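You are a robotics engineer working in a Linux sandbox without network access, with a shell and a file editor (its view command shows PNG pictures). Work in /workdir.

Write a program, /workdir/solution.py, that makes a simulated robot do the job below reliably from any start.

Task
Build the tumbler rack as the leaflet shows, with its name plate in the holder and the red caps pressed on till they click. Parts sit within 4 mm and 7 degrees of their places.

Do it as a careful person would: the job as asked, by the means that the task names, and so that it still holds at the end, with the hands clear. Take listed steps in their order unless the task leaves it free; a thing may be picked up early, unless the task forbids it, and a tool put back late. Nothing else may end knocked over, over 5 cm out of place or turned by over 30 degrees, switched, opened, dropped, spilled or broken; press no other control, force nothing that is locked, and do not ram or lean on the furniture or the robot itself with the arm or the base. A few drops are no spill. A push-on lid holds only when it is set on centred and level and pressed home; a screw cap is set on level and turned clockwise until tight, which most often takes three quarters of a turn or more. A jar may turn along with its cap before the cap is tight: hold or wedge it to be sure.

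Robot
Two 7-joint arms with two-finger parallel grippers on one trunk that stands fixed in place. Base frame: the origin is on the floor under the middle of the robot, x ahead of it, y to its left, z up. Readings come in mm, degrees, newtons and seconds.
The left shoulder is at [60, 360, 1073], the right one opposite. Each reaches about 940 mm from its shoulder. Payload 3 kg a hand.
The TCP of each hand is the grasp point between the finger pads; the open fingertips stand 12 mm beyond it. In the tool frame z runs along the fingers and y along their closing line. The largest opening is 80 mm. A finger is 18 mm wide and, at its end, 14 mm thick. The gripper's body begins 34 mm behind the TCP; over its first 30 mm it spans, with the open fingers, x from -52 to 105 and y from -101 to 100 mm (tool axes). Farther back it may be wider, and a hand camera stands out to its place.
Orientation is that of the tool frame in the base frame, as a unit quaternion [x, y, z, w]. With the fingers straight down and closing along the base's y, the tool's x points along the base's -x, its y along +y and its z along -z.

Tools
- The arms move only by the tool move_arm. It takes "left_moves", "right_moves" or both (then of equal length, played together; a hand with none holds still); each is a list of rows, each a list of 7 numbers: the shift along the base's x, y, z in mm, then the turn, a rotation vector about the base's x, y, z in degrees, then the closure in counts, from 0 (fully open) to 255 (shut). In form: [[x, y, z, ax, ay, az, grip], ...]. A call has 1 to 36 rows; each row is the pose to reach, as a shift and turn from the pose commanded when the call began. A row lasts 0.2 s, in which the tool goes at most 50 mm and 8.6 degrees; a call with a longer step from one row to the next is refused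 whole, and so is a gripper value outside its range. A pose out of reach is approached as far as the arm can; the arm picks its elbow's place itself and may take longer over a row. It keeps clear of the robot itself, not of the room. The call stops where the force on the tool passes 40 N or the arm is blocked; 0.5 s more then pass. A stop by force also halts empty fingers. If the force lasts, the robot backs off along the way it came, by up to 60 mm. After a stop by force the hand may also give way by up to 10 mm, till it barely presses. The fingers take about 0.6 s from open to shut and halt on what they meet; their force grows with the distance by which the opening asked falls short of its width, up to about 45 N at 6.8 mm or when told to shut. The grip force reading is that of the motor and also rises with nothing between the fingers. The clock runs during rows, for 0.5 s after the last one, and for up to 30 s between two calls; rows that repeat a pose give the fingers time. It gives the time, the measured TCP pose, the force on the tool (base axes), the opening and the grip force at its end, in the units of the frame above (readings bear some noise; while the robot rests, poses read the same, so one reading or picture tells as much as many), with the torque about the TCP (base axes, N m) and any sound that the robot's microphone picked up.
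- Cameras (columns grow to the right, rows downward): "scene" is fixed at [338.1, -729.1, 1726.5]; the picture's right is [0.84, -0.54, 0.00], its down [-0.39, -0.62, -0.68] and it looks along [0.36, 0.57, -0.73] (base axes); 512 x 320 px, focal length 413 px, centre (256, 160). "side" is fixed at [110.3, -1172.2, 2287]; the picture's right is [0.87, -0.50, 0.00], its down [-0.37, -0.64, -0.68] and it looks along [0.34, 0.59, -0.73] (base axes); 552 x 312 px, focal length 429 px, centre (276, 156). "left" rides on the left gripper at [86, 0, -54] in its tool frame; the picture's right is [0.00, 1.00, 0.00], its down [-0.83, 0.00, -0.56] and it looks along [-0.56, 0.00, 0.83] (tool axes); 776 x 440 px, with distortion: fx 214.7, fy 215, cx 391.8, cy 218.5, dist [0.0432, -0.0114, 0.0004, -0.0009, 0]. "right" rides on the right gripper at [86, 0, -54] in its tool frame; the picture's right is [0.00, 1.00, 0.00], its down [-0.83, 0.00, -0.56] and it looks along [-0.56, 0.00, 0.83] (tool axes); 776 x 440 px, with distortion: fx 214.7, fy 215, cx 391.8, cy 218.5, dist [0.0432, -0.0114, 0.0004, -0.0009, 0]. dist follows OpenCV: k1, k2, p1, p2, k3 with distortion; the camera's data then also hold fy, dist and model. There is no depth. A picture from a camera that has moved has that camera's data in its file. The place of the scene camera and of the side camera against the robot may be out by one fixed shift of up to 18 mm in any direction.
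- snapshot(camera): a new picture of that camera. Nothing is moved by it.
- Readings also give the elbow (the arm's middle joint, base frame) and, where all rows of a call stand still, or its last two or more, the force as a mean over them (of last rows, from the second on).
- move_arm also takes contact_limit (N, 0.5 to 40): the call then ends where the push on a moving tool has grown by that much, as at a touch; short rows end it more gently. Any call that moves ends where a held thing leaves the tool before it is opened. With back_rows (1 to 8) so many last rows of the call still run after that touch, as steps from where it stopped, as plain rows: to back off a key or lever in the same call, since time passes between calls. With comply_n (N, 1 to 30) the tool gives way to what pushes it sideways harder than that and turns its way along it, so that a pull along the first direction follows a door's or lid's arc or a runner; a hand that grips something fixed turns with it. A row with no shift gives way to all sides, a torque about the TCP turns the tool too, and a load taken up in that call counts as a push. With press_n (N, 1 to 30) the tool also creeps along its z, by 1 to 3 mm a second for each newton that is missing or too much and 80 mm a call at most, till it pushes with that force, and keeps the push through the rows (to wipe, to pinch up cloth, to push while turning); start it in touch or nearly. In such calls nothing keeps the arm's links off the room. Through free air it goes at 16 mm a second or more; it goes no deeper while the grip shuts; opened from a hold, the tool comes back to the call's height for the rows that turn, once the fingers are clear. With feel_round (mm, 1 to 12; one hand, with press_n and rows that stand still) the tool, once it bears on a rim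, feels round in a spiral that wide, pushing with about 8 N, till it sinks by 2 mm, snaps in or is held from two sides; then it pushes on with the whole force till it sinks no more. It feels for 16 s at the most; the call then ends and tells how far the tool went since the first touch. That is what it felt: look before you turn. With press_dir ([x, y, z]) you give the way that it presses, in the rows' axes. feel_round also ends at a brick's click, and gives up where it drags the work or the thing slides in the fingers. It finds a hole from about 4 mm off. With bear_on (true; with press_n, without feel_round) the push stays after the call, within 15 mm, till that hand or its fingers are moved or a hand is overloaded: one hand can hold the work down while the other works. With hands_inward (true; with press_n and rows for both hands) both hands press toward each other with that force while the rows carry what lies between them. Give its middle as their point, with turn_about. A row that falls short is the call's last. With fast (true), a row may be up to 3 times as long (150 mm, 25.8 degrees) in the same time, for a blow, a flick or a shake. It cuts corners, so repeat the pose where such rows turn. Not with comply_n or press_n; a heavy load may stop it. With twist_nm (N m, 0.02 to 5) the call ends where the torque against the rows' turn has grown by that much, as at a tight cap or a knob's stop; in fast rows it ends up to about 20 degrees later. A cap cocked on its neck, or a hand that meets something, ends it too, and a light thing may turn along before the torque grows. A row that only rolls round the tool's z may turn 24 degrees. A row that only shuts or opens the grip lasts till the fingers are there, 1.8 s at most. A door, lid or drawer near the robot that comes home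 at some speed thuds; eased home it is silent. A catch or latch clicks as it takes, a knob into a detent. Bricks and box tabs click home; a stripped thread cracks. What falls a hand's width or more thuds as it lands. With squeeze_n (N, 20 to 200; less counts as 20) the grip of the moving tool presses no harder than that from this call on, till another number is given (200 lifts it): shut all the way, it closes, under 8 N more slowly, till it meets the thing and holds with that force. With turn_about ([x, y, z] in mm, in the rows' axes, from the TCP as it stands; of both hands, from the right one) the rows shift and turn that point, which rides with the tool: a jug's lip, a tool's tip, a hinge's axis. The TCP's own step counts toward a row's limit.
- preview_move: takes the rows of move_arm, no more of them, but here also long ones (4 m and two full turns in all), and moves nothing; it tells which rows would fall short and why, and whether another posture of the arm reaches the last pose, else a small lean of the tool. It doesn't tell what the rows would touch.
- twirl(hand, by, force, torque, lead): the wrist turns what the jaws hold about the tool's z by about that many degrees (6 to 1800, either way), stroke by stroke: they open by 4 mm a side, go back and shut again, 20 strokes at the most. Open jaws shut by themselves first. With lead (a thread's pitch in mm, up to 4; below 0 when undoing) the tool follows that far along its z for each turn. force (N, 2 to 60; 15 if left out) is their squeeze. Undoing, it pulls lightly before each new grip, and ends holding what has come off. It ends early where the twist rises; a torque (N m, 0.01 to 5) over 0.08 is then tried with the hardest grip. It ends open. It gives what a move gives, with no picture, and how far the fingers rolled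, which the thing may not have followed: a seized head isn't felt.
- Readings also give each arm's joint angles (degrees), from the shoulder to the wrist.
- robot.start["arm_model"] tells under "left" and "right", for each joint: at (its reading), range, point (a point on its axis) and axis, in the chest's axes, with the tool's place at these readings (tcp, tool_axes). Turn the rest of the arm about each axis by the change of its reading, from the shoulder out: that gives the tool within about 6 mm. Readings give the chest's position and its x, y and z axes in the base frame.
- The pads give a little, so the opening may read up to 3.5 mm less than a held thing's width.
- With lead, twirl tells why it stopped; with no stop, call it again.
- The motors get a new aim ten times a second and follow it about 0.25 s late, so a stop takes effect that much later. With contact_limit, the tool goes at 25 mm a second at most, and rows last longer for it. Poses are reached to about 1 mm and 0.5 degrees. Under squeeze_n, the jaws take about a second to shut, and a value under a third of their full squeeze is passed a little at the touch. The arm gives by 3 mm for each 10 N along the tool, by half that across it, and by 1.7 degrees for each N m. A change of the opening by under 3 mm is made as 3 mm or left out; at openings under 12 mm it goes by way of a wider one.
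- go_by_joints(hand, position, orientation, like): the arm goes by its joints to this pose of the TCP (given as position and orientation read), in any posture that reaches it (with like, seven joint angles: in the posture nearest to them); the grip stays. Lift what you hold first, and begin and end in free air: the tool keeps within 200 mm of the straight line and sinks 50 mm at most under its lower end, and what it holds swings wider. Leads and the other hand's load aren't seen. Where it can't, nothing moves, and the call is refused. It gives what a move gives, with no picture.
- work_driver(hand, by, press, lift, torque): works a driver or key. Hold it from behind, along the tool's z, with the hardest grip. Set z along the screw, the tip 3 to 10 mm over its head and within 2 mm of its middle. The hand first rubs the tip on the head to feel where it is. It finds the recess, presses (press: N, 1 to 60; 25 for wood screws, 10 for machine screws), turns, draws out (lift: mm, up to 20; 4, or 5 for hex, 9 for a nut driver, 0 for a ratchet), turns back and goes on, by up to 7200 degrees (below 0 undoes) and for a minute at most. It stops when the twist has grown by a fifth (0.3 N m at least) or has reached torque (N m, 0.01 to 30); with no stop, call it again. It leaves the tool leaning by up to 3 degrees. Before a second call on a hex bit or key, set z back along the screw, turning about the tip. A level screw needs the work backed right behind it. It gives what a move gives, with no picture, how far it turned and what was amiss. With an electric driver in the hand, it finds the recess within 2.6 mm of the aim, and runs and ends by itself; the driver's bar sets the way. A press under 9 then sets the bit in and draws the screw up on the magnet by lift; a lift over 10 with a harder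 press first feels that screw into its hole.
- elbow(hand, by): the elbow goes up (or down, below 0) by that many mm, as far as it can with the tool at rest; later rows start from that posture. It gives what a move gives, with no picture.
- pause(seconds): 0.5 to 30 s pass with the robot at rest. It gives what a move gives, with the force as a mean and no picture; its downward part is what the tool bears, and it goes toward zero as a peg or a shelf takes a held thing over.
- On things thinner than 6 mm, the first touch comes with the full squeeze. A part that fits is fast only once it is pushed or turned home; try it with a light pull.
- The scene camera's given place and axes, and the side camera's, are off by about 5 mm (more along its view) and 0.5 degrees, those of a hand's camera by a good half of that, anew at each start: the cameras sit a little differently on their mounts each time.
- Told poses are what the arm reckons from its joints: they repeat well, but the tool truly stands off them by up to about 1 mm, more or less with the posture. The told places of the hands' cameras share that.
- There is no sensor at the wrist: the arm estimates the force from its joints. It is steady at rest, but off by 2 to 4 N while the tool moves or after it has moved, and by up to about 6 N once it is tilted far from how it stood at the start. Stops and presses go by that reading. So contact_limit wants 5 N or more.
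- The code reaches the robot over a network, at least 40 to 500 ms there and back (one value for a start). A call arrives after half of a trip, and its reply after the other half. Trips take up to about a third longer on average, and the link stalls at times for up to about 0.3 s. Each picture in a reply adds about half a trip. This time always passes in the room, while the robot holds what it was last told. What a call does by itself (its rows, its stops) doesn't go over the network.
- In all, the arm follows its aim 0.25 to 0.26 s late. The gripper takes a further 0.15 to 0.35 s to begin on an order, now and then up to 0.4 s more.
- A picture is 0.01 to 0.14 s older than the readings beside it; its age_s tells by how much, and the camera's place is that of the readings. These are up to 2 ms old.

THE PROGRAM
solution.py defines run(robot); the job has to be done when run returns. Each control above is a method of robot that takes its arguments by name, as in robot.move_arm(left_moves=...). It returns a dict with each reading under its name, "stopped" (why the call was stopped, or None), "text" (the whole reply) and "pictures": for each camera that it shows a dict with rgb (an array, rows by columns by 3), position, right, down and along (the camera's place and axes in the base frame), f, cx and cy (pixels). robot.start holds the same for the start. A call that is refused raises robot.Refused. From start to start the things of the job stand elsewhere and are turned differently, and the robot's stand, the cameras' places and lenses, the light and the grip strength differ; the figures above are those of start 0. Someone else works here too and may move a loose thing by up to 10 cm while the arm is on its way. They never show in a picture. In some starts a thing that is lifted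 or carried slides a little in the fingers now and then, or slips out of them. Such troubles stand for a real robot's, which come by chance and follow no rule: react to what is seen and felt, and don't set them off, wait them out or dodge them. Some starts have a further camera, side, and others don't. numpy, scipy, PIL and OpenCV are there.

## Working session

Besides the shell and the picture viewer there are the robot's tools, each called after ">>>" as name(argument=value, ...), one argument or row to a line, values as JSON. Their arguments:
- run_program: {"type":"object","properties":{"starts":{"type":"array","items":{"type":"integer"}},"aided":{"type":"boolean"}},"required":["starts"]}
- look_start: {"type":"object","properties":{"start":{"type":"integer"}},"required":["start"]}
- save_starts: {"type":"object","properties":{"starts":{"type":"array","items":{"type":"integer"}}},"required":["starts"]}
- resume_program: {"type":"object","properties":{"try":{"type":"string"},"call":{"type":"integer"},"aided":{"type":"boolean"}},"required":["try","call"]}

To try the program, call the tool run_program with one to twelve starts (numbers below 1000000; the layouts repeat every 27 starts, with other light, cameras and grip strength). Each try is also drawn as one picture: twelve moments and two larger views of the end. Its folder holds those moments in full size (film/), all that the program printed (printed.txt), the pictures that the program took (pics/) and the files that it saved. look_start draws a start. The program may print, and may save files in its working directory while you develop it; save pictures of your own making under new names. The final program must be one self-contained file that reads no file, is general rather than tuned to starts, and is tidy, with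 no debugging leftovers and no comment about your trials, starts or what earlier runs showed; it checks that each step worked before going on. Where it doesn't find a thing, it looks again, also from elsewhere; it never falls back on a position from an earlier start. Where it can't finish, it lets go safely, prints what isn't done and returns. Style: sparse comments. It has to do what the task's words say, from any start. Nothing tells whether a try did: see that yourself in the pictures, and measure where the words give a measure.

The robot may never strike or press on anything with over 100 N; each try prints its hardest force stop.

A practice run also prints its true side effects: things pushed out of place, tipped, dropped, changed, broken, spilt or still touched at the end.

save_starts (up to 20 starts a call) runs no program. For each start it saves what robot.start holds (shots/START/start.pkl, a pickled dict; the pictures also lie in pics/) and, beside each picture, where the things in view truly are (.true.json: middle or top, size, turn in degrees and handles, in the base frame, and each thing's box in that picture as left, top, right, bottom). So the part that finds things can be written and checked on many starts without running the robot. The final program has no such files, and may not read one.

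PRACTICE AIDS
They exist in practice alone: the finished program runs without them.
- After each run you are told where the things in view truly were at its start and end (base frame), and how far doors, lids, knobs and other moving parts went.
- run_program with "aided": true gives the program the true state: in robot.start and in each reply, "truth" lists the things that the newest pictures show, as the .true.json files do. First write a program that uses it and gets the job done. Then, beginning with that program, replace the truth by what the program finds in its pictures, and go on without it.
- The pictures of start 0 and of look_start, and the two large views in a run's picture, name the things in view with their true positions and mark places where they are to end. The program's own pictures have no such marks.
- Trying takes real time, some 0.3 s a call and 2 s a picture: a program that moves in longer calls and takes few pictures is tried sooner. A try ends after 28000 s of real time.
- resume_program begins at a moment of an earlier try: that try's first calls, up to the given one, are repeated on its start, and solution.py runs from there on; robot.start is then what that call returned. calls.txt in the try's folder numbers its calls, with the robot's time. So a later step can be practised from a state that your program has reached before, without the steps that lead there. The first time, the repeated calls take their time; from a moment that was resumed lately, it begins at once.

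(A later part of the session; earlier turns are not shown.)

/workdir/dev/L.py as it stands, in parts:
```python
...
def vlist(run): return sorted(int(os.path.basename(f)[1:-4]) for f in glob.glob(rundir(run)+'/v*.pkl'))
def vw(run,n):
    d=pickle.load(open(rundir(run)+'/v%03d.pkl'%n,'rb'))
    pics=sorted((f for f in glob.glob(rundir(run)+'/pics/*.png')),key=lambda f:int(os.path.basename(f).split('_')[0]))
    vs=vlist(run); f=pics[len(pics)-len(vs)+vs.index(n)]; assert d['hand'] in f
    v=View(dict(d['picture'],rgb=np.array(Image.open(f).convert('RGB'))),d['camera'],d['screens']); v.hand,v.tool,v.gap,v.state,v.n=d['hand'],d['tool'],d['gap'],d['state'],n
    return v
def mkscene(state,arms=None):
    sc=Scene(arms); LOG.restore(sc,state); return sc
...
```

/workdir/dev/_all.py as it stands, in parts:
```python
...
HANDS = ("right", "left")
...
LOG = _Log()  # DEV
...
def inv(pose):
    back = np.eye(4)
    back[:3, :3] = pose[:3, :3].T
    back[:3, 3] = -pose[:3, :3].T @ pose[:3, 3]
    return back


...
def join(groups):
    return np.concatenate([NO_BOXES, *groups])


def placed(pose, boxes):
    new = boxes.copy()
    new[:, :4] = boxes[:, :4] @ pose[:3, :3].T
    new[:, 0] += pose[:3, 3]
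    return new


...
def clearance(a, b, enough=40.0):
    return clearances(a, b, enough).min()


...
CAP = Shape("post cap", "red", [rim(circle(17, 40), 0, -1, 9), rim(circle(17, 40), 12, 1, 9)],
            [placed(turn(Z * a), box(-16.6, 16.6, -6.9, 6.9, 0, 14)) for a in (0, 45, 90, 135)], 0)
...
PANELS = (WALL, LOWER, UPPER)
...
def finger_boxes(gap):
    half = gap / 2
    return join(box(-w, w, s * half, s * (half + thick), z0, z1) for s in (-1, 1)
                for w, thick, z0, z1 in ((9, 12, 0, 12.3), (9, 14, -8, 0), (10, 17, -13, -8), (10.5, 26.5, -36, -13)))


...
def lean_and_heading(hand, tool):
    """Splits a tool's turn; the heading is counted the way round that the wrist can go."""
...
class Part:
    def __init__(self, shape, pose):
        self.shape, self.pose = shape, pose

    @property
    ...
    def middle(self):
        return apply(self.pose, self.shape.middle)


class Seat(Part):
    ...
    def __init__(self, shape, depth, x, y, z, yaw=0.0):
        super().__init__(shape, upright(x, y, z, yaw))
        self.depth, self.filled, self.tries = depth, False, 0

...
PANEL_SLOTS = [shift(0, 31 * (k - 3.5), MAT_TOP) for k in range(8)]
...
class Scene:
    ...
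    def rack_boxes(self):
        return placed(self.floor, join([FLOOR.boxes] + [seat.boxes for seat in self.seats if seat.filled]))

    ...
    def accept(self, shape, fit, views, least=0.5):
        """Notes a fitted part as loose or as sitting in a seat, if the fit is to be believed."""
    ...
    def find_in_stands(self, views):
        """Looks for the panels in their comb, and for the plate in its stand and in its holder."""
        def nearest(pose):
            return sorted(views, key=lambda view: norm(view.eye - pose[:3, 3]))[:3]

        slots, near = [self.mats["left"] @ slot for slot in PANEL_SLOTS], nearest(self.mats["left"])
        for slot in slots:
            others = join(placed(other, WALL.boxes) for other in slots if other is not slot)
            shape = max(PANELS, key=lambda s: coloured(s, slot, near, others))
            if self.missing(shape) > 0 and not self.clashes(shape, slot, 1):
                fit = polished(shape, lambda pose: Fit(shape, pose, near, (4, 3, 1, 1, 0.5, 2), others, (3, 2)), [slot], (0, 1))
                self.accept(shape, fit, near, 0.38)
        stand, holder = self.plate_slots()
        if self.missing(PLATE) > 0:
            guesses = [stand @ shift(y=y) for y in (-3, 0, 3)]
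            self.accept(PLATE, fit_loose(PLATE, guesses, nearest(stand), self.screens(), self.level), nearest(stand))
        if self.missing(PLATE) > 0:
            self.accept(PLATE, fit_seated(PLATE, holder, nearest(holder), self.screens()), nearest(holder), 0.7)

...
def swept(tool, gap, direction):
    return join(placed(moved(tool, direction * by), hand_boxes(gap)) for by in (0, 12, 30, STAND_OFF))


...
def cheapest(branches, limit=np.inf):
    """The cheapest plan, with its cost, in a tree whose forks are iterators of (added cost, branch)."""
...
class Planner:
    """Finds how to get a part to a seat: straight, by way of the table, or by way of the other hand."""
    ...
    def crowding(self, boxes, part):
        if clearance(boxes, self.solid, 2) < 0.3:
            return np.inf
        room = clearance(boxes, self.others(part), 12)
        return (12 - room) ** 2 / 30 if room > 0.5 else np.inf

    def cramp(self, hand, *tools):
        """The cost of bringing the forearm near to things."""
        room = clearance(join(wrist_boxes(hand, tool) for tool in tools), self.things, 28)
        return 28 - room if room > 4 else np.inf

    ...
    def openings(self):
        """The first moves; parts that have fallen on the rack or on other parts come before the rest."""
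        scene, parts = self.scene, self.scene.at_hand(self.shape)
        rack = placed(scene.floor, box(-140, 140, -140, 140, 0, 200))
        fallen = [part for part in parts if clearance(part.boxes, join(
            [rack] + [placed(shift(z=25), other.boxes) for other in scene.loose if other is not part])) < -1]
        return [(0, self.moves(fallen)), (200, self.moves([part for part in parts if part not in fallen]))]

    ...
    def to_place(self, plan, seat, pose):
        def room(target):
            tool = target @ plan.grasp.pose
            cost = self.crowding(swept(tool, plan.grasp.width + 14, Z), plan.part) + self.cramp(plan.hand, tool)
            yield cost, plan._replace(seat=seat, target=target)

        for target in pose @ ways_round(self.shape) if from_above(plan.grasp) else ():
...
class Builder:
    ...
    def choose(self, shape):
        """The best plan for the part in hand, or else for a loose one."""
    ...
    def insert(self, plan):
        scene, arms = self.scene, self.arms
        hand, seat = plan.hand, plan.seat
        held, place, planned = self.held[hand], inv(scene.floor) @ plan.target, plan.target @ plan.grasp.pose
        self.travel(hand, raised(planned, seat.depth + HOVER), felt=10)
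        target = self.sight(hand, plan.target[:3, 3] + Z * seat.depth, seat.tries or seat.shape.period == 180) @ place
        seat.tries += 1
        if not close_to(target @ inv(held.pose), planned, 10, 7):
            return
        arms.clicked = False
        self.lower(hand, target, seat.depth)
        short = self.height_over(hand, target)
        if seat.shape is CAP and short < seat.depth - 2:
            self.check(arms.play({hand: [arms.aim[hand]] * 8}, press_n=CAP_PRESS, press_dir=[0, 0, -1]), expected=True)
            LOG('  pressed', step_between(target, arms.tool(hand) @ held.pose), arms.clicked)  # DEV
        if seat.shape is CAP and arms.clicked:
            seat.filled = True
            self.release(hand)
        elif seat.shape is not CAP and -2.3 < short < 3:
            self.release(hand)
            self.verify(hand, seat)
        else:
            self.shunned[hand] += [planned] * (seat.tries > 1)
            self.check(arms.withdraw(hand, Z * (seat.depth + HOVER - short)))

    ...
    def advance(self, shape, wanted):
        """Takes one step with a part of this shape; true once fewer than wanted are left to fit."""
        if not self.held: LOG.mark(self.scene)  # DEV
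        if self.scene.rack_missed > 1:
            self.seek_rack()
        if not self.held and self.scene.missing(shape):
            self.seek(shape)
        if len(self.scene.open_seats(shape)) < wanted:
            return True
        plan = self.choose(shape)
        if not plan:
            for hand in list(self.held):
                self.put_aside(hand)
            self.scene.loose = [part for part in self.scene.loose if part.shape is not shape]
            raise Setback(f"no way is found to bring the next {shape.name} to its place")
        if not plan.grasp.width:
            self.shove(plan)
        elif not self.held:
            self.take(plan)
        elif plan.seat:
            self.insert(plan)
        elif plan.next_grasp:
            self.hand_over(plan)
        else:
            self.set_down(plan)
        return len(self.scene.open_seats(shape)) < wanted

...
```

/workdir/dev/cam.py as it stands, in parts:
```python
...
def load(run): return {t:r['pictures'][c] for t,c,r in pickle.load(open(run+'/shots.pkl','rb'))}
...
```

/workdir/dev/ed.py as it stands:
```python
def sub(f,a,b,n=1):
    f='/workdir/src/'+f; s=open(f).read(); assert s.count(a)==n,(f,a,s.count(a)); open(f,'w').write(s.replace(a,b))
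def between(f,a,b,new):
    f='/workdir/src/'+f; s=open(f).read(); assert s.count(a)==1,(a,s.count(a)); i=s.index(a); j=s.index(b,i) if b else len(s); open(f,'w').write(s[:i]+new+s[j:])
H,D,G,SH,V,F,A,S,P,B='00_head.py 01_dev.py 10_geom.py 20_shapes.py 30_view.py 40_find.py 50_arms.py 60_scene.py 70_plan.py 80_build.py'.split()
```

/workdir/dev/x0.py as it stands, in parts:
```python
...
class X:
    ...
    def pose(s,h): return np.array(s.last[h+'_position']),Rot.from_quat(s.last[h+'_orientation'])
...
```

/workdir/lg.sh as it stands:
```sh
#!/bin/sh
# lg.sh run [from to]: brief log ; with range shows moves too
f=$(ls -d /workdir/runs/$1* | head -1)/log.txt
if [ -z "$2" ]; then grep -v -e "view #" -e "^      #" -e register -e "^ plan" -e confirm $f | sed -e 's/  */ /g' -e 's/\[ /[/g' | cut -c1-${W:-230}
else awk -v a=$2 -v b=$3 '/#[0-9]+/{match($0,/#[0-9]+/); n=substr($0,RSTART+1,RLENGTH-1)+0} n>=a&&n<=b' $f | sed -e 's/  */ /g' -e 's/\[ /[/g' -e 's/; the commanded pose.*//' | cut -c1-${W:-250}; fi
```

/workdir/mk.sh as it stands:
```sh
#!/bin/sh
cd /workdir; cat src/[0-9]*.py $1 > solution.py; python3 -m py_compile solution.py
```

View /workdir/v/a.png

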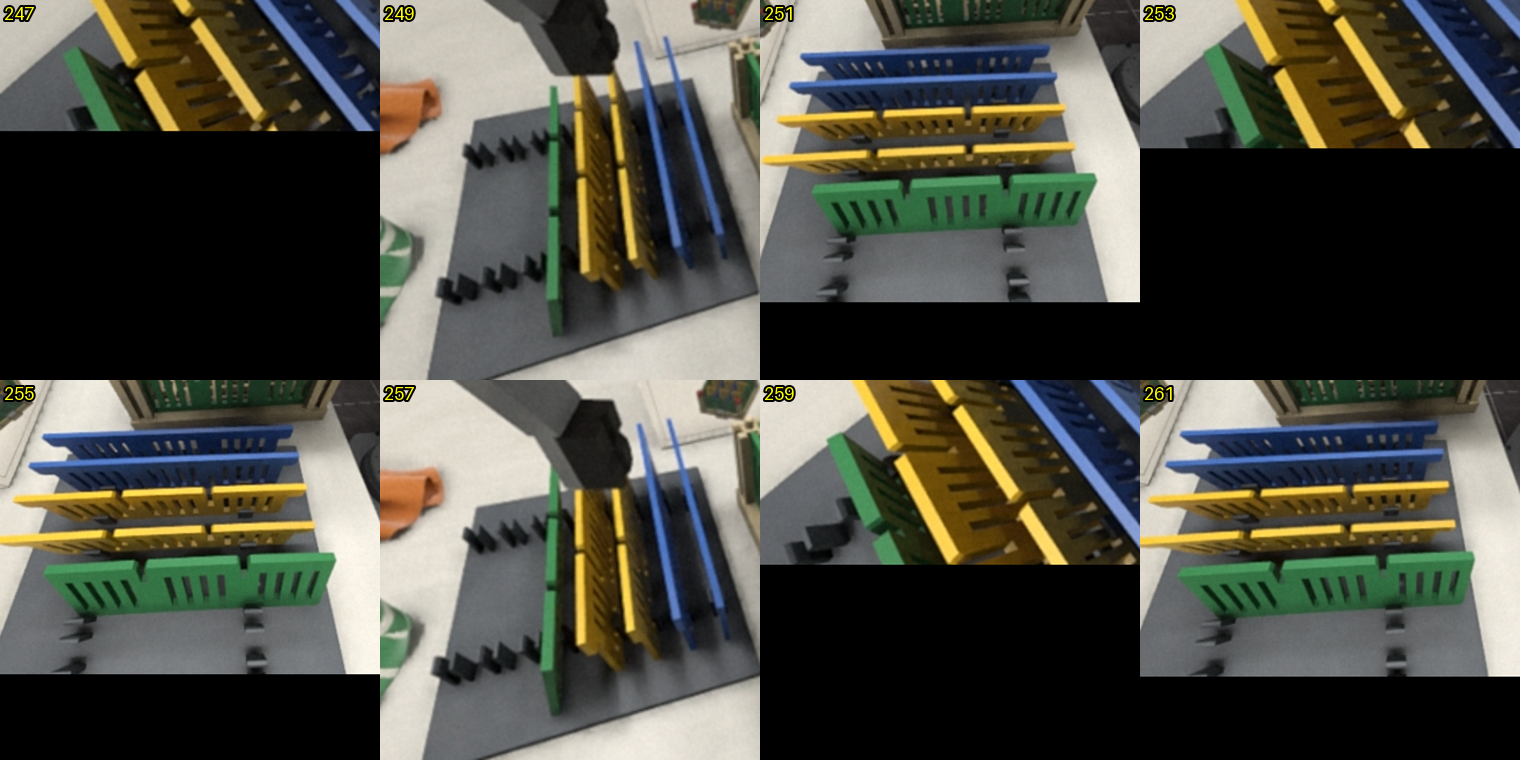

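```bash
cd /workdir/dev; python3 - <<'EOF'
from L import *
offs=[]
for r in sorted(glob.glob('/workdir/runs/0[23][0-9]_*/m012.pkl')):
    try: sc=mkscene(pickle.load(open(r,'rb')))
    except Exception as e: continue
    for p in sc.loose:
        if p.shape in PANELS:
            offs.append(min(((inv(sc.mats['left']@s)@p.pose)[:3,3] for s in PANEL_SLOTS),key=lambda o:abs(o[1])))
offs=np.array(offs); print(len(offs),np.percentile(abs(offs),[50,90,99,100],axis=0))
EOF
cd ..; W=200 ./lg.sh 029_start12 | grep -v " not " | awk '/slipped|SETBACK/{f=NR} {a[NR]=$0} END{for(i=NR-85;i<=NR-45;i++) print a[i]}'
```

```text
423 [[0.26 0.32 0.35]
 [0.48 1.01 0.84]
 [0.87 1.56 1.06]
 [1.18 1.79 1.43]]
 found post cap [851.7 -171.8 748. ] yaw 0.9 tilt 0.1 0.91 101 0.96 0 []
PLAN post cap right 214.92 from [851.7 -171.8 748. ] yaw 0.9 tilt 0.1 to [584.6 -75.9 844. ] yaw 1.3 tilt 0.0 seat grasp [0. 0. 16.2] (34, 52) [19. -5. 0. 76.] [19. -5. 0. 76.] 11.93 252.43
SETBACK the post cap slipped out 
MARK 433 2263 s real
 mat left 0.73 177 0.79 [-0.9 -3. -0.2 0. -0. 0.5]
 mat right 0.89 498 0.90 [-1. 1.2 0.1 0. 0. -0.1]
 found post cap [659.5 -142.9 762.8] yaw 1.4 tilt 82.1 0.89 102 0.98 0 []
PLAN post cap right 212.73 from [659.5 -142.9 762.8] yaw 1.4 tilt 82.1 to [584.7 -75.4 844. ] yaw 31.2 tilt 0.0 seat grasp [0. 2.6 7.5] (34, 46) [22. -1. 0. 92.] [-51. -31. 0. 121.] 181.80 179.84
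 still 0.90 slid 0.94
 held 0.90 [90.3] 24 [0. 0.1 -0.5 -0. 0.2 0. ] [0.3 0.3 1. 0.8 5.4 0.8] [-0. -0. 0.]
 lowered [0.5 0.1 7. -0.1 0. -0.2]
 still 0.92 slid 0.94
 held 0.92 [46.3 96.3] 31 [-0. -0. 0.1 0. 0.5 0. ] [0.3 0.3 0.6 0.8 2.9 0.8] [-0. -0. 0. -0. -0. -0.]
 lowered [0.2 -0.4 6.8 0.2 0.2 0.3]
 pressed [1.2 0.1 5.4 -0.8 0.2 0.2] False
 still 0.89 slid 0.89
 held 0.89 [52.6 88.3] 31 [0.1 -0. -0.1 -0. -0.8 -0. ] [0.3 0.3 0.6 0.8 2.7 0.8] [0. -0. 0. -0. -0. -0.]
 lowered [0.7 -0. 5.1 -0.1 -0.2 -0.2]
 pressed [0.9 0.1 4.5 -0.5 -0.5 -0.5] False
 still 0.88 slid 0.90
 held 0.88 [46.8 89.9] 31 [0.2 -0. -0. 0. 0.4 0. ] [0.3 0.3 0.6 0.8 2.9 0.8] [-0. -0. 0. 0. -0. -0.]
 lowered [0.2 -0.4 6.6 -0.3 0.1 -0. ]
 pressed [1.4 1.3 5.5 0.4 -0.9 -0.1] False
 still 0.92 slid 0.92
 held 0.92 [93.2 90.9] 41 [-0. 0.2 -0. -0. -0.2 -0. ] [0.3 0.3 0.9 0.8 3.6 0.8] [0. -0. 0. 0. 0. -0.]
 lowered [0.9 0.5 5.9 0.6 -0.4 0.2]
 pressed [2.6 0.7 5. 1.4 -0.8 0.3] False
 still 0.85 slid 0.87
 held 0.85 [81.2 87.5] 37 [0.3 -0.1 -0. -0. 2.8 -0. ] [0.3 0.3 0.7 0.8 3.3 0.8] [0. -0. 0. 0. 0. -0.]
 lowered [0.6 0.5 5.7 -0.1 -0.2 -0.1]
 pressed [0.8 1. 4.9 0.2 0.2 -0.2] False
 still 0.81 slid 0.84
 held 0.81 [72.4 85. ] 37 [-0.4 0.1 0.3 0. 2.5 0. ] [0.3 0.3 0.6 0.8 3.1 0.8] [0. -0. 0. 0. 0.1 -0. ]
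 lowered [-0.6 -0.5 5.6 -0. -0. -0.2]
 pressed [0.2 -0.2 4.9 -0.5 0.5 -0.1] False
 still 0.85 slid 0.86
 held 0.85 [80.4 87.2] 39 [0.1 -0.1 0.3 0. 0.9 0. ] [0.3 0.3 0.5 0.8 2.2 0.8] [0. 0. 0. 0. -0. -0.]
 lowered [0.3 0.4 5.6 0.3 -0. 0. ]
 pressed [0.7 0.9 5.1 0.5 -0.2 0.1] False
 still 0.79 slid 0.81
 held 0.79 [60.6 90.7] 39 [0.1 -0. 0. -0. 1.6 -0. ] [0.3 0.3 0.6 0.8 3.1 0.8] [-0. -0. 0. 0. -0. -0.]
```

```bash
cd /workdir; cat > /tmp/e8.py <<'EOF'
import sys; sys.path.insert(0,'/workdir/dev')
from ed import *
sub(S,'''                self.accept(shape, fit, near, 0.38)
''','''                if abs((inv(slot) @ fit.pose)[1, 3]) < 5:
                    self.accept(shape, fit, near, 0.38)
''')
sub(P,'''            cost = self.crowding(swept(tool, plan.grasp.width + 14, Z), plan.part) + self.cramp(plan.hand, tool)
            yield cost, plan._replace(seat=seat, target=target)
''','''            boxes = join([placed(tool, finger_boxes(plan.grasp.width)), swept(tool, plan.grasp.width + 14, Z)])
            yield self.crowding(boxes, plan.part) + self.cramp(plan.hand, tool), plan._replace(seat=seat, target=target)
''')
sub(S,"        self.shape, self.pose = shape, pose\n","        self.shape, self.pose, self.tries = shape, pose, 0\n")
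sub(S,"self.depth, self.filled, self.tries = depth, False, 0","self.depth, self.filled = depth, False")
sub(B,'''            self.shunned[hand] += [planned] * (seat.tries > 1)
''','''            held.tries += 1
            self.shunned[hand] += [planned] * (seat.tries > 1)
''')
sub(B,"        plan = self.choose(shape)\n","        plan = all(held.tries < 4 for held in self.held.values()) and self.choose(shape)\n")
EOF
python3 /tmp/e8.py; cd dev; python3 - <<'EOF'
from L import *
LOG.file=sys.stdout
run='029_start12'; ns=[n for n in vlist(run) if n>=434]; v=vw(run,ns[3]); sc=mkscene(v.state); print([(p.shape.name,p.middle) for p in sc.loose])
t=time.time(); cost,p=cheapest(Planner(sc,CAP,{h:[] for h in HANDS}).openings())
print('    plan %.1f'%cost,p and (p.hand,p.part.middle.round(),'seat' if p.seat else 'HAND' if p.next_grasp else 'spot' if p.grasp.width else 'shove',p.grasp.pose[:3,3],p.grasp.width,lean_and_heading(p.hand,p.part.pose@p.grasp.pose),lean_and_heading(p.hand,p.target@p.grasp.pose)),'%.0fs'%(time.time()-t))
print(clearance(placed(p.target@p.grasp.pose,finger_boxes(34)),sc.rack_boxes()))
EOF
cat t41.py
```

```text
[('post cap', array([ 923.33, -376.43,  752.64])), ('post cap', array([ 659.6 , -149.79,  763.8 ]))]
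    plan 214.9 ('right', array([ 660., -150.,  764.]), 'seat', array([ 0.  ,  0.  , 16.22]), 34, array([30.14, -0.54,  0.  , 91.74]), array([-51.99,  -1.13,   0.  ,  91.25])) 3s
2.7240857891287433
from L import *
name=sys.argv[1]
for run in sys.argv[2:]:
    n=None; seen=set()
    for l in open(rundir(run)+'/log.txt'):
        m=re.match(r'MARK (\d+)',l)
        if m: n=int(m[1])
        if l.startswith('PLAN '+name):
            sc=mark(run,n); sh=SHAPES[name]
            if sc.missing(sh):
                m=re.search(r'from \[(.*?)\] yaw (\S+) tilt (\S+)',l)
                if float(m[3])>3 or sc.missing(sh)>1: continue
                sc.loose.append(Part(sh,upright(*map(float,m[1].split()),float(m[2]))))
            elif os.environ.get('ONLY'): continue
            t=time.time(); cost,p=cheapest(Planner(sc,sh,{h:[] for h in HANDS}).openings())
            old=re.sub(r'\s+',' ',l); m=re.match(r'PLAN .*? (left|right) (\S+) from (\[.*?\]).* to (\[.*?\]).* (\w+) grasp.*\) (\[.*?\]) (\[.*?\])',old)
            if p and abs(cost-float(m[2]))<0.3: continue
            print(run,n,'old',*m.groups())
            print('      new',*((p.hand,round(cost,1),p.part.pose[:2,3].round(),p.target[:2,3].round(),'seat' if p.seat else 'HANDOVER' if p.next_grasp else 'SPOT' if p.grasp.width else 'SHOVE',lean_and_heading(p.hand,p.part.pose@p.grasp.pose).round(),lean_and_heading(p.hand,p.target@p.grasp.pose).round()) if p else (None,)),'%.0fs'%(time.time()-t),flush=True)
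```

```bash
cd /workdir/dev; python3 -c "import L"; (for s in "post cap" "name plate" "upper divider"; do timeout 170 python3 t41.py "$s" 027_start55 027_start77; done > /tmp/o1 2>&1 & for s in "corner post" "rack wall" "lower divider"; do timeout 170 python3 t41.py "$s" 027_start55 027_start77; done > /tmp/o2 2>&1; wait); cat /tmp/o1 /tmp/o2 | cut -c1-200 | head -30
```

```text
(no output)
```

```bash
cd /workdir; cp -r src /tmp/src_v7; echo '{"drop":{"name plate":0.4,"corner post":0.15,"rack wall":0.3,"lower divider":0.45,"upper divider":0.55,"post cap":0.4},"seed":3,"late":7}' > cfg.json; ./mk.sh dev/drops.py; df -h /workdir | tail -1
```

```text
/dev/vda        252G  4.5G   77G   6% /
```

>>> run_program(
  starts=[0,6,13,17,19,21,22,24],
)

```text
start 0: the program ran to its end; ended at 949 s after 576 calls; force stops 0; side effects: none; picture: runs/032_start0/film.png
truly, at the start (base frame, mm): rack floor middle [771.0, 38.0, 752.0], turned -89.0 degrees; corner post middle [865.0, -192.0, 803.0], turned -90.0 degrees; corner post middle [939.0, -353.0, 793.0], turned 128.0 degrees; corner post middle [811.0, -307.0, 801.0], turned 106.0 degrees; corner post middle [874.0, -446.0, 791.0], turned 1.0 degrees; rack wall middle [791.0, 448.0, 788.0], turned -4.0 degrees; rack wall middle [789.0, 417.0, 788.0], turned -4.0 degrees; rack wall middle [787.0, 386.0, 788.0], turned -4.0 degrees; rack wall middle [785.0, 355.0, 788.0], turned -4.0 degrees; lower divider middle [783.0, 324.0, 787.0], turned -4.0 degrees; upper divider middle [780.0, 263.0, 787.0], turned -4.0 degrees; lower divider middle [782.0, 294.0, 787.0], turned -4.0 degrees; upper divider middle [778.0, 232.0, 787.0], turned -4.0 degrees; name plate middle [685.0, -285.0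, 773.0], turned -90.0 degrees; post cap middle [775.0, -192.0, 755.0], turned -90.0 degrees; post cap middle [775.0, -254.0, 755.0], turned -90.0 degrees
truly, at the end (base frame, mm): rack floor middle [696.0, 2.0, 752.0], turned -88.0 degrees; corner post middle [826.0, -111.0, 800.0], turned -88.0 degrees; corner post middle [581.0, 115.0, 800.0], turned -178.0 degrees; corner post middle [816.0, 124.0, 800.0], turned 93.0 degrees; corner post middle [590.0, -121.0, 800.0], turned -178.0 degrees; rack wall middle [821.0, 7.0, 804.0], turned -88.0 degrees; rack wall middle [585.0, -4.0, 804.0], turned -88.0 degrees; rack wall middle [698.0, 120.0, 804.0], turned 2.0 degrees; rack wall middle [708.0, -117.0, 804.0], turned 2.0 degrees; lower divider middle [664.0, 0.0, 803.0], turned 92.0 degrees; upper divider middle [704.0, -37.0, 803.0], turned 3.0 degrees; lower divider middle [742.0, 3.0, 803.0], turned -88.0 degrees; upper divider middle [702.0, 40.0, 803.0], turned 3.0 degrees; name plate middle [561.0, -4.0, 771.0], turned -88.0 degrees; post cap middle [826.0, -111.0, 852.0], turned -89.0 degrees; post cap middle [590.0, -121.0, 852.0], turned 2.0 degrees
Setback: the rack wall slipped out.
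Setback: the lower divider slipped out.
Setback: the upper divider slipped out.
Setback: the post cap slipped out.
Setback: the post cap slipped out.
Setback: the post cap slipped out.
Setback: the post cap slipped out.
The rack is built.

start 6: the program ran to its end; ended at 492 s after 151 calls; force stops 0; side effects: none; picture: runs/032_start6/film.png
truly, at the start (base frame, mm): rack floor middle [775.0, -24.0, 752.0], turned -90.0 degrees; corner post middle [938.0, -360.0, 793.0], turned -175.0 degrees; corner post middle [762.0, -296.0, 801.0], turned 136.0 degrees; corner post middle [768.0, -380.0, 801.0], turned -115.0 degrees; corner post middle [947.0, -477.0, 793.0], turned 33.0 degrees; rack wall middle [775.0, 393.0, 788.0], turned 0.0 degrees; rack wall middle [775.0, 362.0, 788.0], turned 0.0 degrees; rack wall middle [775.0, 331.0, 788.0], turned 0.0 degrees; rack wall middle [775.0, 300.0, 788.0], turned 0.0 degrees; lower divider middle [775.0, 269.0, 787.0], turned 0.0 degrees; upper divider middle [775.0, 207.0, 787.0], turned 0.0 degrees; lower divider middle [775.0, 238.0, 787.0], turned 0.0 degrees; upper divider middle [775.0, 176.0, 787.0], turned 0.0 degrees; name plate middle [685.0, -335.0, 773.0], turned -90.0 degrees; post cap middle [796.0, -225.0, 755.0], turned -159.0 degrees; post cap middle [814.0, -454.0, 755.0], turned 50.0 degrees
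truly, at the end (base frame, mm): rack floor middle [704.0, 2.0, 752.0], turned -87.0 degrees; corner post middle [938.0, -360.0, 793.0], turned -175.0 degrees; corner post middle [762.0, -296.0, 801.0], turned 136.0 degrees; corner post middle [768.0, -380.0, 801.0], turned -115.0 degrees; corner post middle [947.0, -477.0, 793.0], turned 33.0 degrees; rack wall middle [775.0, 393.0, 788.0], turned 0.0 degrees; rack wall middle [775.0, 362.0, 788.0], turned 0.0 degrees; rack wall middle [775.0, 331.0, 788.0], turned 0.0 degrees; rack wall middle [775.0, 300.0, 788.0], turned 0.0 degrees; lower divider middle [775.0, 269.0, 787.0], turned 0.0 degrees; upper divider middle [775.0, 207.0, 787.0], turned 0.0 degrees; lower divider middle [775.0, 238.0, 787.0], turned 0.0 degrees; upper divider middle [775.0, 176.0, 787.0], turned 0.0 degrees; name plate middle [596.0, -68.0, 789.0], turned -90.0 degrees; post cap middle [796.0, -225.0, 755.0], turned -159.0 degrees; post cap middle [814.0, -454.0, 755.0], turned 50.0 degrees
Setback: the name plate slipped out.
Setback: no way is found to bring the next name plate to its place.
Setback: no way is found to bring the next name plate to its place.
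Setback: no way is found to bring the next name plate to its place.
Setback: no way is found to bring the next name plate to its place.
Giving up: too many tries have failed.
Not fitted: 1 x name plate, 4 x corner post, 4 x rack wall, 2 x lower divider, 2 x upper divider, 4 x post cap

start 13: the program ran to its end; ended at 473 s after 156 calls; force stops 0; side effects: none; picture: runs/032_start13/film.png
truly, at the start (base frame, mm): rack floor middle [756.0, 23.0, 752.0], turned 82.0 degrees; corner post middle [829.0, -163.0, 801.0], turned -37.0 degrees; corner post middle [829.0, -264.0, 801.0], turned -80.0 degrees; corner post middle [790.0, -432.0, 793.0], turned -178.0 degrees; corner post middle [935.0, -435.0, 793.0], turned 94.0 degrees; rack wall middle [777.0, 441.0, 788.0], turned -2.0 degrees; rack wall middle [775.0, 410.0, 788.0], turned -2.0 degrees; rack wall middle [774.0, 379.0, 788.0], turned -2.0 degrees; rack wall middle [773.0, 348.0, 788.0], turned -2.0 degrees; lower divider middle [772.0, 317.0, 787.0], turned -2.0 degrees; upper divider middle [770.0, 255.0, 787.0], turned -2.0 degrees; lower divider middle [771.0, 286.0, 787.0], turned -2.0 degrees; upper divider middle [769.0, 224.0, 787.0], turned -2.0 degrees; name plate middle [685.0, -285.0, 773.0], turned -90.0 degrees; post cap middle [920.0, -360.0, 755.0], turned -177.0 degrees; post cap middle [775.0, -254.0, 755.0], turned -90.0 degrees
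truly, at the end (base frame, mm): rack floor middle [685.0, 1.0, 752.0], turned 90.0 degrees; corner post middle [829.0, -163.0, 801.0], turned -37.0 degrees; corner post middle [829.0, -264.0, 801.0], turned -80.0 degrees; corner post middle [790.0, -432.0, 793.0], turned -178.0 degrees; corner post middle [935.0, -435.0, 793.0], turned 94.0 degrees; rack wall middle [777.0, 441.0, 788.0], turned -2.0 degrees; rack wall middle [775.0, 410.0, 788.0], turned -2.0 degrees; rack wall middle [774.0, 379.0, 788.0], turned -2.0 degrees; rack wall middle [773.0, 348.0, 788.0], turned -2.0 degrees; lower divider middle [772.0, 317.0, 787.0], turned -2.0 degrees; upper divider middle [770.0, 255.0, 787.0], turned -2.0 degrees; lower divider middle [771.0, 286.0, 787.0], turned -2.0 degrees; upper divider middle [769.0, 224.0, 787.0], turned -2.0 degrees; name plate middle [819.0, 2.0, 779.0], turned -90.0 degrees; post cap middle [920.0, -360.0, 755.0], turned -177.0 degrees; post cap middle [775.0, -254.0, 755.0], turned -90.0 degrees
Setback: the name plate slipped out.
Setback: no way is found to bring the next name plate to its place.
Setback: no way is found to bring the next name plate to its place.
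Setback: no way is found to bring the next name plate to its place.
Setback: no way is found to bring the next name plate to its place.
Giving up: too many tries have failed.
Not fitted: 1 x name plate, 4 x corner post, 4 x rack wall, 2 x lower divider, 2 x upper divider, 4 x post cap

start 17: the program ran to its end; ended at 1120 s after 528 calls; force stops 1, the hardest at 40 N; side effects: none; picture: runs/032_start17/film.png
truly, at the start (base frame, mm): rack floor middle [725.0, 34.0, 752.0], turned -4.0 degrees; corner post middle [865.0, -192.0, 803.0], turned -90.0 degrees; corner post middle [947.0, -395.0, 793.0], turned 171.0 degrees; corner post middle [952.0, -323.0, 793.0], turned 86.0 degrees; corner post middle [865.0, -425.0, 793.0], turned 97.0 degrees; rack wall middle [773.0, 449.0, 788.0], turned 1.0 degrees; rack wall middle [773.0, 418.0, 788.0], turned 1.0 degrees; rack wall middle [774.0, 387.0, 788.0], turned 1.0 degrees; rack wall middle [774.0, 356.0, 788.0], turned 1.0 degrees; lower divider middle [775.0, 325.0, 787.0], turned 1.0 degrees; upper divider middle [776.0, 263.0, 787.0], turned 1.0 degrees; lower divider middle [776.0, 294.0, 787.0], turned 1.0 degrees; upper divider middle [777.0, 232.0, 787.0], turned 1.0 degrees; name plate middle [685.0, -285.0, 773.0], turned -90.0 degrees; post cap middle [775.0, -192.0, 755.0], turned -90.0 degrees; post cap middle [775.0, -254.0, 755.0], turned -90.0 degrees
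truly, at the end (base frame, mm): rack floor middle [674.0, -2.0, 752.0], turned 0.0 degrees; corner post middle [792.0, 125.0, 800.0], turned -89.0 degrees; corner post middle [557.0, -114.0, 800.0], turned 0.0 degrees; corner post middle [555.0, 123.0, 800.0], turned -180.0 degrees; corner post middle [793.0, -112.0, 800.0], turned 90.0 degrees; rack wall middle [556.0, 6.0, 804.0], turned -89.0 degrees; rack wall middle [674.0, 124.0, 804.0], turned 0.0 degrees; rack wall middle [676.0, -113.0, 804.0], turned 0.0 degrees; rack wall middle [793.0, 6.0, 804.0], turned 90.0 degrees; lower divider middle [674.0, 45.0, 803.0], turned 0.0 degrees; upper divider middle [714.0, 6.0, 803.0], turned -90.0 degrees; lower divider middle [675.0, -34.0, 803.0], turned 0.0 degrees; upper divider middle [635.0, 5.0, 803.0], turned -90.0 degrees; name plate middle [675.0, -137.0, 771.0], turned -180.0 degrees; post cap middle [555.0, 123.0, 852.0], turned -86.0 degrees; post cap middle [793.0, -112.0, 852.0], turned -92.0 degrees
Setback: the name plate slipped out.
Setback: the corner post slipped out.
Setback: the corner post slipped out.
Setback: the corner post is no longer where it was.
Setback: the rack wall slipped out.
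Setback: the lower divider slipped out.
Setback: the upper divider slipped out.
Setback: the post cap slipped out.
The rack is built.

start 19: the program ran to its end; ended at 870 s after 356 calls; force stops 6, the hardest at 40 N; side effects: none; picture: runs/032_start19/film.png
truly, at the start (base frame, mm): rack floor middle [776.0, 87.0, 752.0], turned -79.0 degrees; corner post middle [932.0, -281.0, 801.0], turned -13.0 degrees; corner post middle [849.0, -386.0, 793.0], turned 75.0 degrees; corner post middle [837.0, -204.0, 801.0], turned 173.0 degrees; corner post middle [876.0, -335.0, 803.0], turned -91.0 degrees; rack wall middle [769.0, 513.0, 788.0], turned -1.0 degrees; rack wall middle [768.0, 482.0, 788.0], turned -1.0 degrees; rack wall middle [768.0, 451.0, 788.0], turned -1.0 degrees; rack wall middle [768.0, 420.0, 788.0], turned -1.0 degrees; lower divider middle [767.0, 389.0, 787.0], turned -1.0 degrees; upper divider middle [767.0, 327.0, 787.0], turned -1.0 degrees; lower divider middle [767.0, 358.0, 787.0], turned -1.0 degrees; upper divider middle [767.0, 296.0, 787.0], turned -1.0 degrees; name plate middle [698.0, -238.0, 773.0], turned -91.0 degrees; post cap middle [929.0, -365.0, 755.0], turned -71.0 degrees; post cap middle [788.0, -209.0, 755.0], turned -91.0 degrees
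truly, at the end (base frame, mm): rack floor middle [692.0, 42.0, 752.0], turned -87.0 degrees; corner post middle [588.0, -82.0, 800.0], turned 93.0 degrees; corner post middle [824.0, -68.0, 800.0], turned 4.0 degrees; corner post middle [809.0, 167.0, 800.0], turned -176.0 degrees; corner post middle [574.0, 153.0, 800.0], turned -87.0 degrees; rack wall middle [692.0, 159.0, 804.0], turned 3.0 degrees; rack wall middle [627.0, 587.0, 777.0], turned 9.0 degrees; rack wall middle [816.0, 50.0, 804.0], turned -86.0 degrees; rack wall middle [706.0, -76.0, 804.0], turned 3.0 degrees; lower divider middle [612.0, 519.0, 787.0], turned 4.0 degrees; upper divider middle [616.0, 457.0, 787.0], turned 4.0 degrees; lower divider middle [614.0, 488.0, 787.0], turned 4.0 degrees; upper divider middle [618.0, 426.0, 787.0], turned 4.0 degrees; name plate middle [558.0, 35.0, 771.0], turned -87.0 degrees; post cap middle [929.0, -365.0, 755.0], turned -71.0 degrees; post cap middle [788.0, -209.0, 755.0], turned -91.0 degrees
Setback: an arm was stopped.
Setback: the rack wall slipped out.
Setback: the rack wall is no longer where it was.
Setback: an arm was stopped.
Setback: an arm was stopped.
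Setback: an arm was stopped.
Setback: an arm was stopped.
Giving up: too many tries have failed.
Not fitted: 1 x rack wall, 2 x lower divider, 2 x upper divider, 4 x post cap

start 21: the program ran to its end; ended at 540 s after 157 calls; force stops 0; side effects: none; picture: runs/032_start21/film.png
truly, at the start (base frame, mm): rack floor middle [730.0, 4.0, 752.0], turned 87.0 degrees; corner post middle [937.0, -327.0, 793.0], turned 76.0 degrees; corner post middle [865.0, -254.0, 803.0], turned -90.0 degrees; corner post middle [773.0, -275.0, 801.0], turned 150.0 degrees; corner post middle [853.0, -429.0, 793.0], turned -71.0 degrees; rack wall middle [795.0, 457.0, 788.0], turned -7.0 degrees; rack wall middle [791.0, 426.0, 788.0], turned -7.0 degrees; rack wall middle [788.0, 396.0, 788.0], turned -7.0 degrees; rack wall middle [784.0, 365.0, 788.0], turned -7.0 degrees; lower divider middle [780.0, 334.0, 787.0], turned -7.0 degrees; upper divider middle [772.0, 273.0, 787.0], turned -7.0 degrees; lower divider middle [776.0, 303.0, 787.0], turned -7.0 degrees; upper divider middle [768.0, 242.0, 787.0], turned -7.0 degrees; name plate middle [685.0, -285.0, 773.0], turned -90.0 degrees; post cap middle [809.0, -200.0, 755.0], turned -32.0 degrees; post cap middle [762.0, -422.0, 753.0], turned -20.0 degrees
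truly, at the end (base frame, mm): rack floor middle [680.0, 0.0, 752.0], turned 91.0 degrees; corner post middle [937.0, -327.0, 793.0], turned 76.0 degrees; corner post middle [865.0, -254.0, 803.0], turned -90.0 degrees; corner post middle [773.0, -275.0, 801.0], turned 150.0 degrees; corner post middle [853.0, -429.0, 793.0], turned -71.0 degrees; rack wall middle [795.0, 457.0, 788.0], turned -7.0 degrees; rack wall middle [791.0, 426.0, 788.0], turned -7.0 degrees; rack wall middle [788.0, 396.0, 788.0], turned -7.0 degrees; rack wall middle [784.0, 365.0, 788.0], turned -7.0 degrees; lower divider middle [780.0, 334.0, 787.0], turned -7.0 degrees; upper divider middle [772.0, 273.0, 787.0], turned -7.0 degrees; lower divider middle [776.0, 303.0, 787.0], turned -7.0 degrees; upper divider middle [768.0, 242.0, 787.0], turned -7.0 degrees; name plate middle [702.0, -255.0, 773.0], turned -89.0 degrees; post cap middle [809.0, -200.0, 755.0], turned -32.0 degrees; post cap middle [762.0, -422.0, 753.0], turned -21.0 degrees
Setback: the name plate slipped out.
Setback: no way is found to bring the next name plate to its place.
Setback: no way is found to bring the next name plate to its place.
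Setback: no way is found to bring the next name plate to its place.
Setback: no way is found to bring the next name plate to its place.
Giving up: too many tries have failed.
Not fitted: 1 x name plate, 4 x corner post, 4 x rack wall, 2 x lower divider, 2 x upper divider, 4 x post cap

start 22: the program ran to its end; ended at 729 s after 406 calls; force stops 0; side effects: none; picture: runs/032_start22/film.png
truly, at the start (base frame, mm): rack floor middle [723.0, -38.0, 752.0], turned -93.0 degrees; corner post middle [865.0, -242.0, 803.0], turned -90.0 degrees; corner post middle [865.0, -304.0, 803.0], turned -90.0 degrees; corner post middle [944.0, -462.0, 793.0], turned -64.0 degrees; corner post middle [947.0, -359.0, 793.0], turned 141.0 degrees; rack wall middle [766.0, 398.0, 788.0], turned 3.0 degrees; rack wall middle [768.0, 367.0, 788.0], turned 3.0 degrees; rack wall middle [770.0, 336.0, 788.0], turned 3.0 degrees; rack wall middle [771.0, 305.0, 788.0], turned 3.0 degrees; lower divider middle [773.0, 274.0, 787.0], turned 3.0 degrees; upper divider middle [776.0, 212.0, 787.0], turned 3.0 degrees; lower divider middle [775.0, 243.0, 787.0], turned 3.0 degrees; upper divider middle [778.0, 181.0, 787.0], turned 3.0 degrees; name plate middle [685.0, -335.0, 773.0], turned -90.0 degrees; post cap middle [771.0, -254.0, 755.0], turned 87.0 degrees; post cap middle [791.0, -489.0, 747.0], turned 92.0 degrees
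truly, at the end (base frame, mm): rack floor middle [695.0, -5.0, 752.0], turned -93.0 degrees; corner post middle [814.0, -128.0, 800.0], turned -94.0 degrees; corner post middle [826.0, 108.0, 800.0], turned -93.0 degrees; corner post middle [578.0, -117.0, 800.0], turned -3.0 degrees; corner post middle [589.0, 119.0, 800.0], turned 178.0 degrees; rack wall middle [708.0, 114.0, 804.0], turned -3.0 degrees; rack wall middle [696.0, -123.0, 804.0], turned -3.0 degrees; rack wall middle [584.0, 2.0, 804.0], turned -93.0 degrees; rack wall middle [820.0, -9.0, 804.0], turned -93.0 degrees; lower divider middle [741.0, -6.0, 803.0], turned -93.0 degrees; upper divider middle [700.0, -44.0, 803.0], turned -3.0 degrees; lower divider middle [662.0, -3.0, 803.0], turned -93.0 degrees; upper divider middle [703.0, 35.0, 803.0], turned -3.0 degrees; name plate middle [560.0, 2.0, 771.0], turned -93.0 degrees; post cap middle [814.0, -128.0, 852.0], turned 77.0 degrees; post cap middle [589.0, 119.0, 852.0], turned 175.0 degrees
Setback: the lower divider slipped out.
Setback: the upper divider slipped out.
Setback: the post cap slipped out.
The rack is built.

start 24: the program ran to its end; ended at 884 s after 463 calls; force stops 0; side effects: none; picture: runs/032_start24/film.png
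truly, at the start (base frame, mm): rack floor middle [775.0, 25.0, 752.0], turned -90.0 degrees; corner post middle [824.0, -163.0, 801.0], turned 60.0 degrees; corner post middle [923.0, -384.0, 801.0], turned -100.0 degrees; corner post middle [914.0, -442.0, 793.0], turned 57.0 degrees; corner post middle [865.0, -378.0, 803.0], turned -90.0 degrees; rack wall middle [787.0, 447.0, 788.0], turned -5.0 degrees; rack wall middle [785.0, 416.0, 788.0], turned -5.0 degrees; rack wall middle [782.0, 385.0, 788.0], turned -5.0 degrees; rack wall middle [780.0, 354.0, 788.0], turned -5.0 degrees; lower divider middle [777.0, 323.0, 787.0], turned -5.0 degrees; upper divider middle [772.0, 261.0, 787.0], turned -5.0 degrees; lower divider middle [775.0, 292.0, 787.0], turned -5.0 degrees; upper divider middle [770.0, 230.0, 787.0], turned -5.0 degrees; name plate middle [685.0, -285.0, 773.0], turned -90.0 degrees; post cap middle [783.0, -226.0, 755.0], turned 73.0 degrees; post cap middle [921.0, -304.0, 755.0], turned 41.0 degrees
truly, at the end (base frame, mm): rack floor middle [690.0, -1.0, 752.0], turned -90.0 degrees; corner post middle [815.0, -119.0, 800.0], turned 1.0 degrees; corner post middle [579.0, -119.0, 800.0], turned 0.0 degrees; corner post middle [579.0, 117.0, 800.0], turned 90.0 degrees; corner post middle [816.0, 117.0, 800.0], turned 180.0 degrees; rack wall middle [698.0, 117.0, 804.0], turned 0.0 degrees; rack wall middle [696.0, -120.0, 804.0], turned 0.0 degrees; rack wall middle [579.0, -1.0, 804.0], turned -90.0 degrees; rack wall middle [815.0, -1.0, 804.0], turned -91.0 degrees; lower divider middle [725.0, 174.0, 747.0], turned 0.0 degrees; upper divider middle [772.0, 262.0, 787.0], turned -5.0 degrees; lower divider middle [735.0, -1.0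, 803.0], turned -90.0 degrees; upper divider middle [769.0, 230.0, 787.0], turned -5.0 degrees; name plate middle [555.0, 0.0, 771.0], turned -90.0 degrees; post cap middle [768.0, -217.0, 755.0], turned 73.0 degrees; post cap middle [905.0, -296.0, 755.0], turned 41.0 degrees
Setback: the corner post slipped out.
Setback: the corner post slipped out.
Setback: the rack wall slipped out.
Setback: the rack wall slipped out.
Setback: the rack wall slipped out.
Setback: the lower divider slipped out.
Setback: no way is found to bring the next lower divider to its place.
Setback: no way is found to bring the next lower divider to its place.
Setback: no way is found to bring the next lower divider to its place.
Setback: no way is found to bring the next lower divider to its place.
Giving up: too many tries have failed.
Not fitted: 1 x lower divider, 2 x upper divider, 4 x post cap
```

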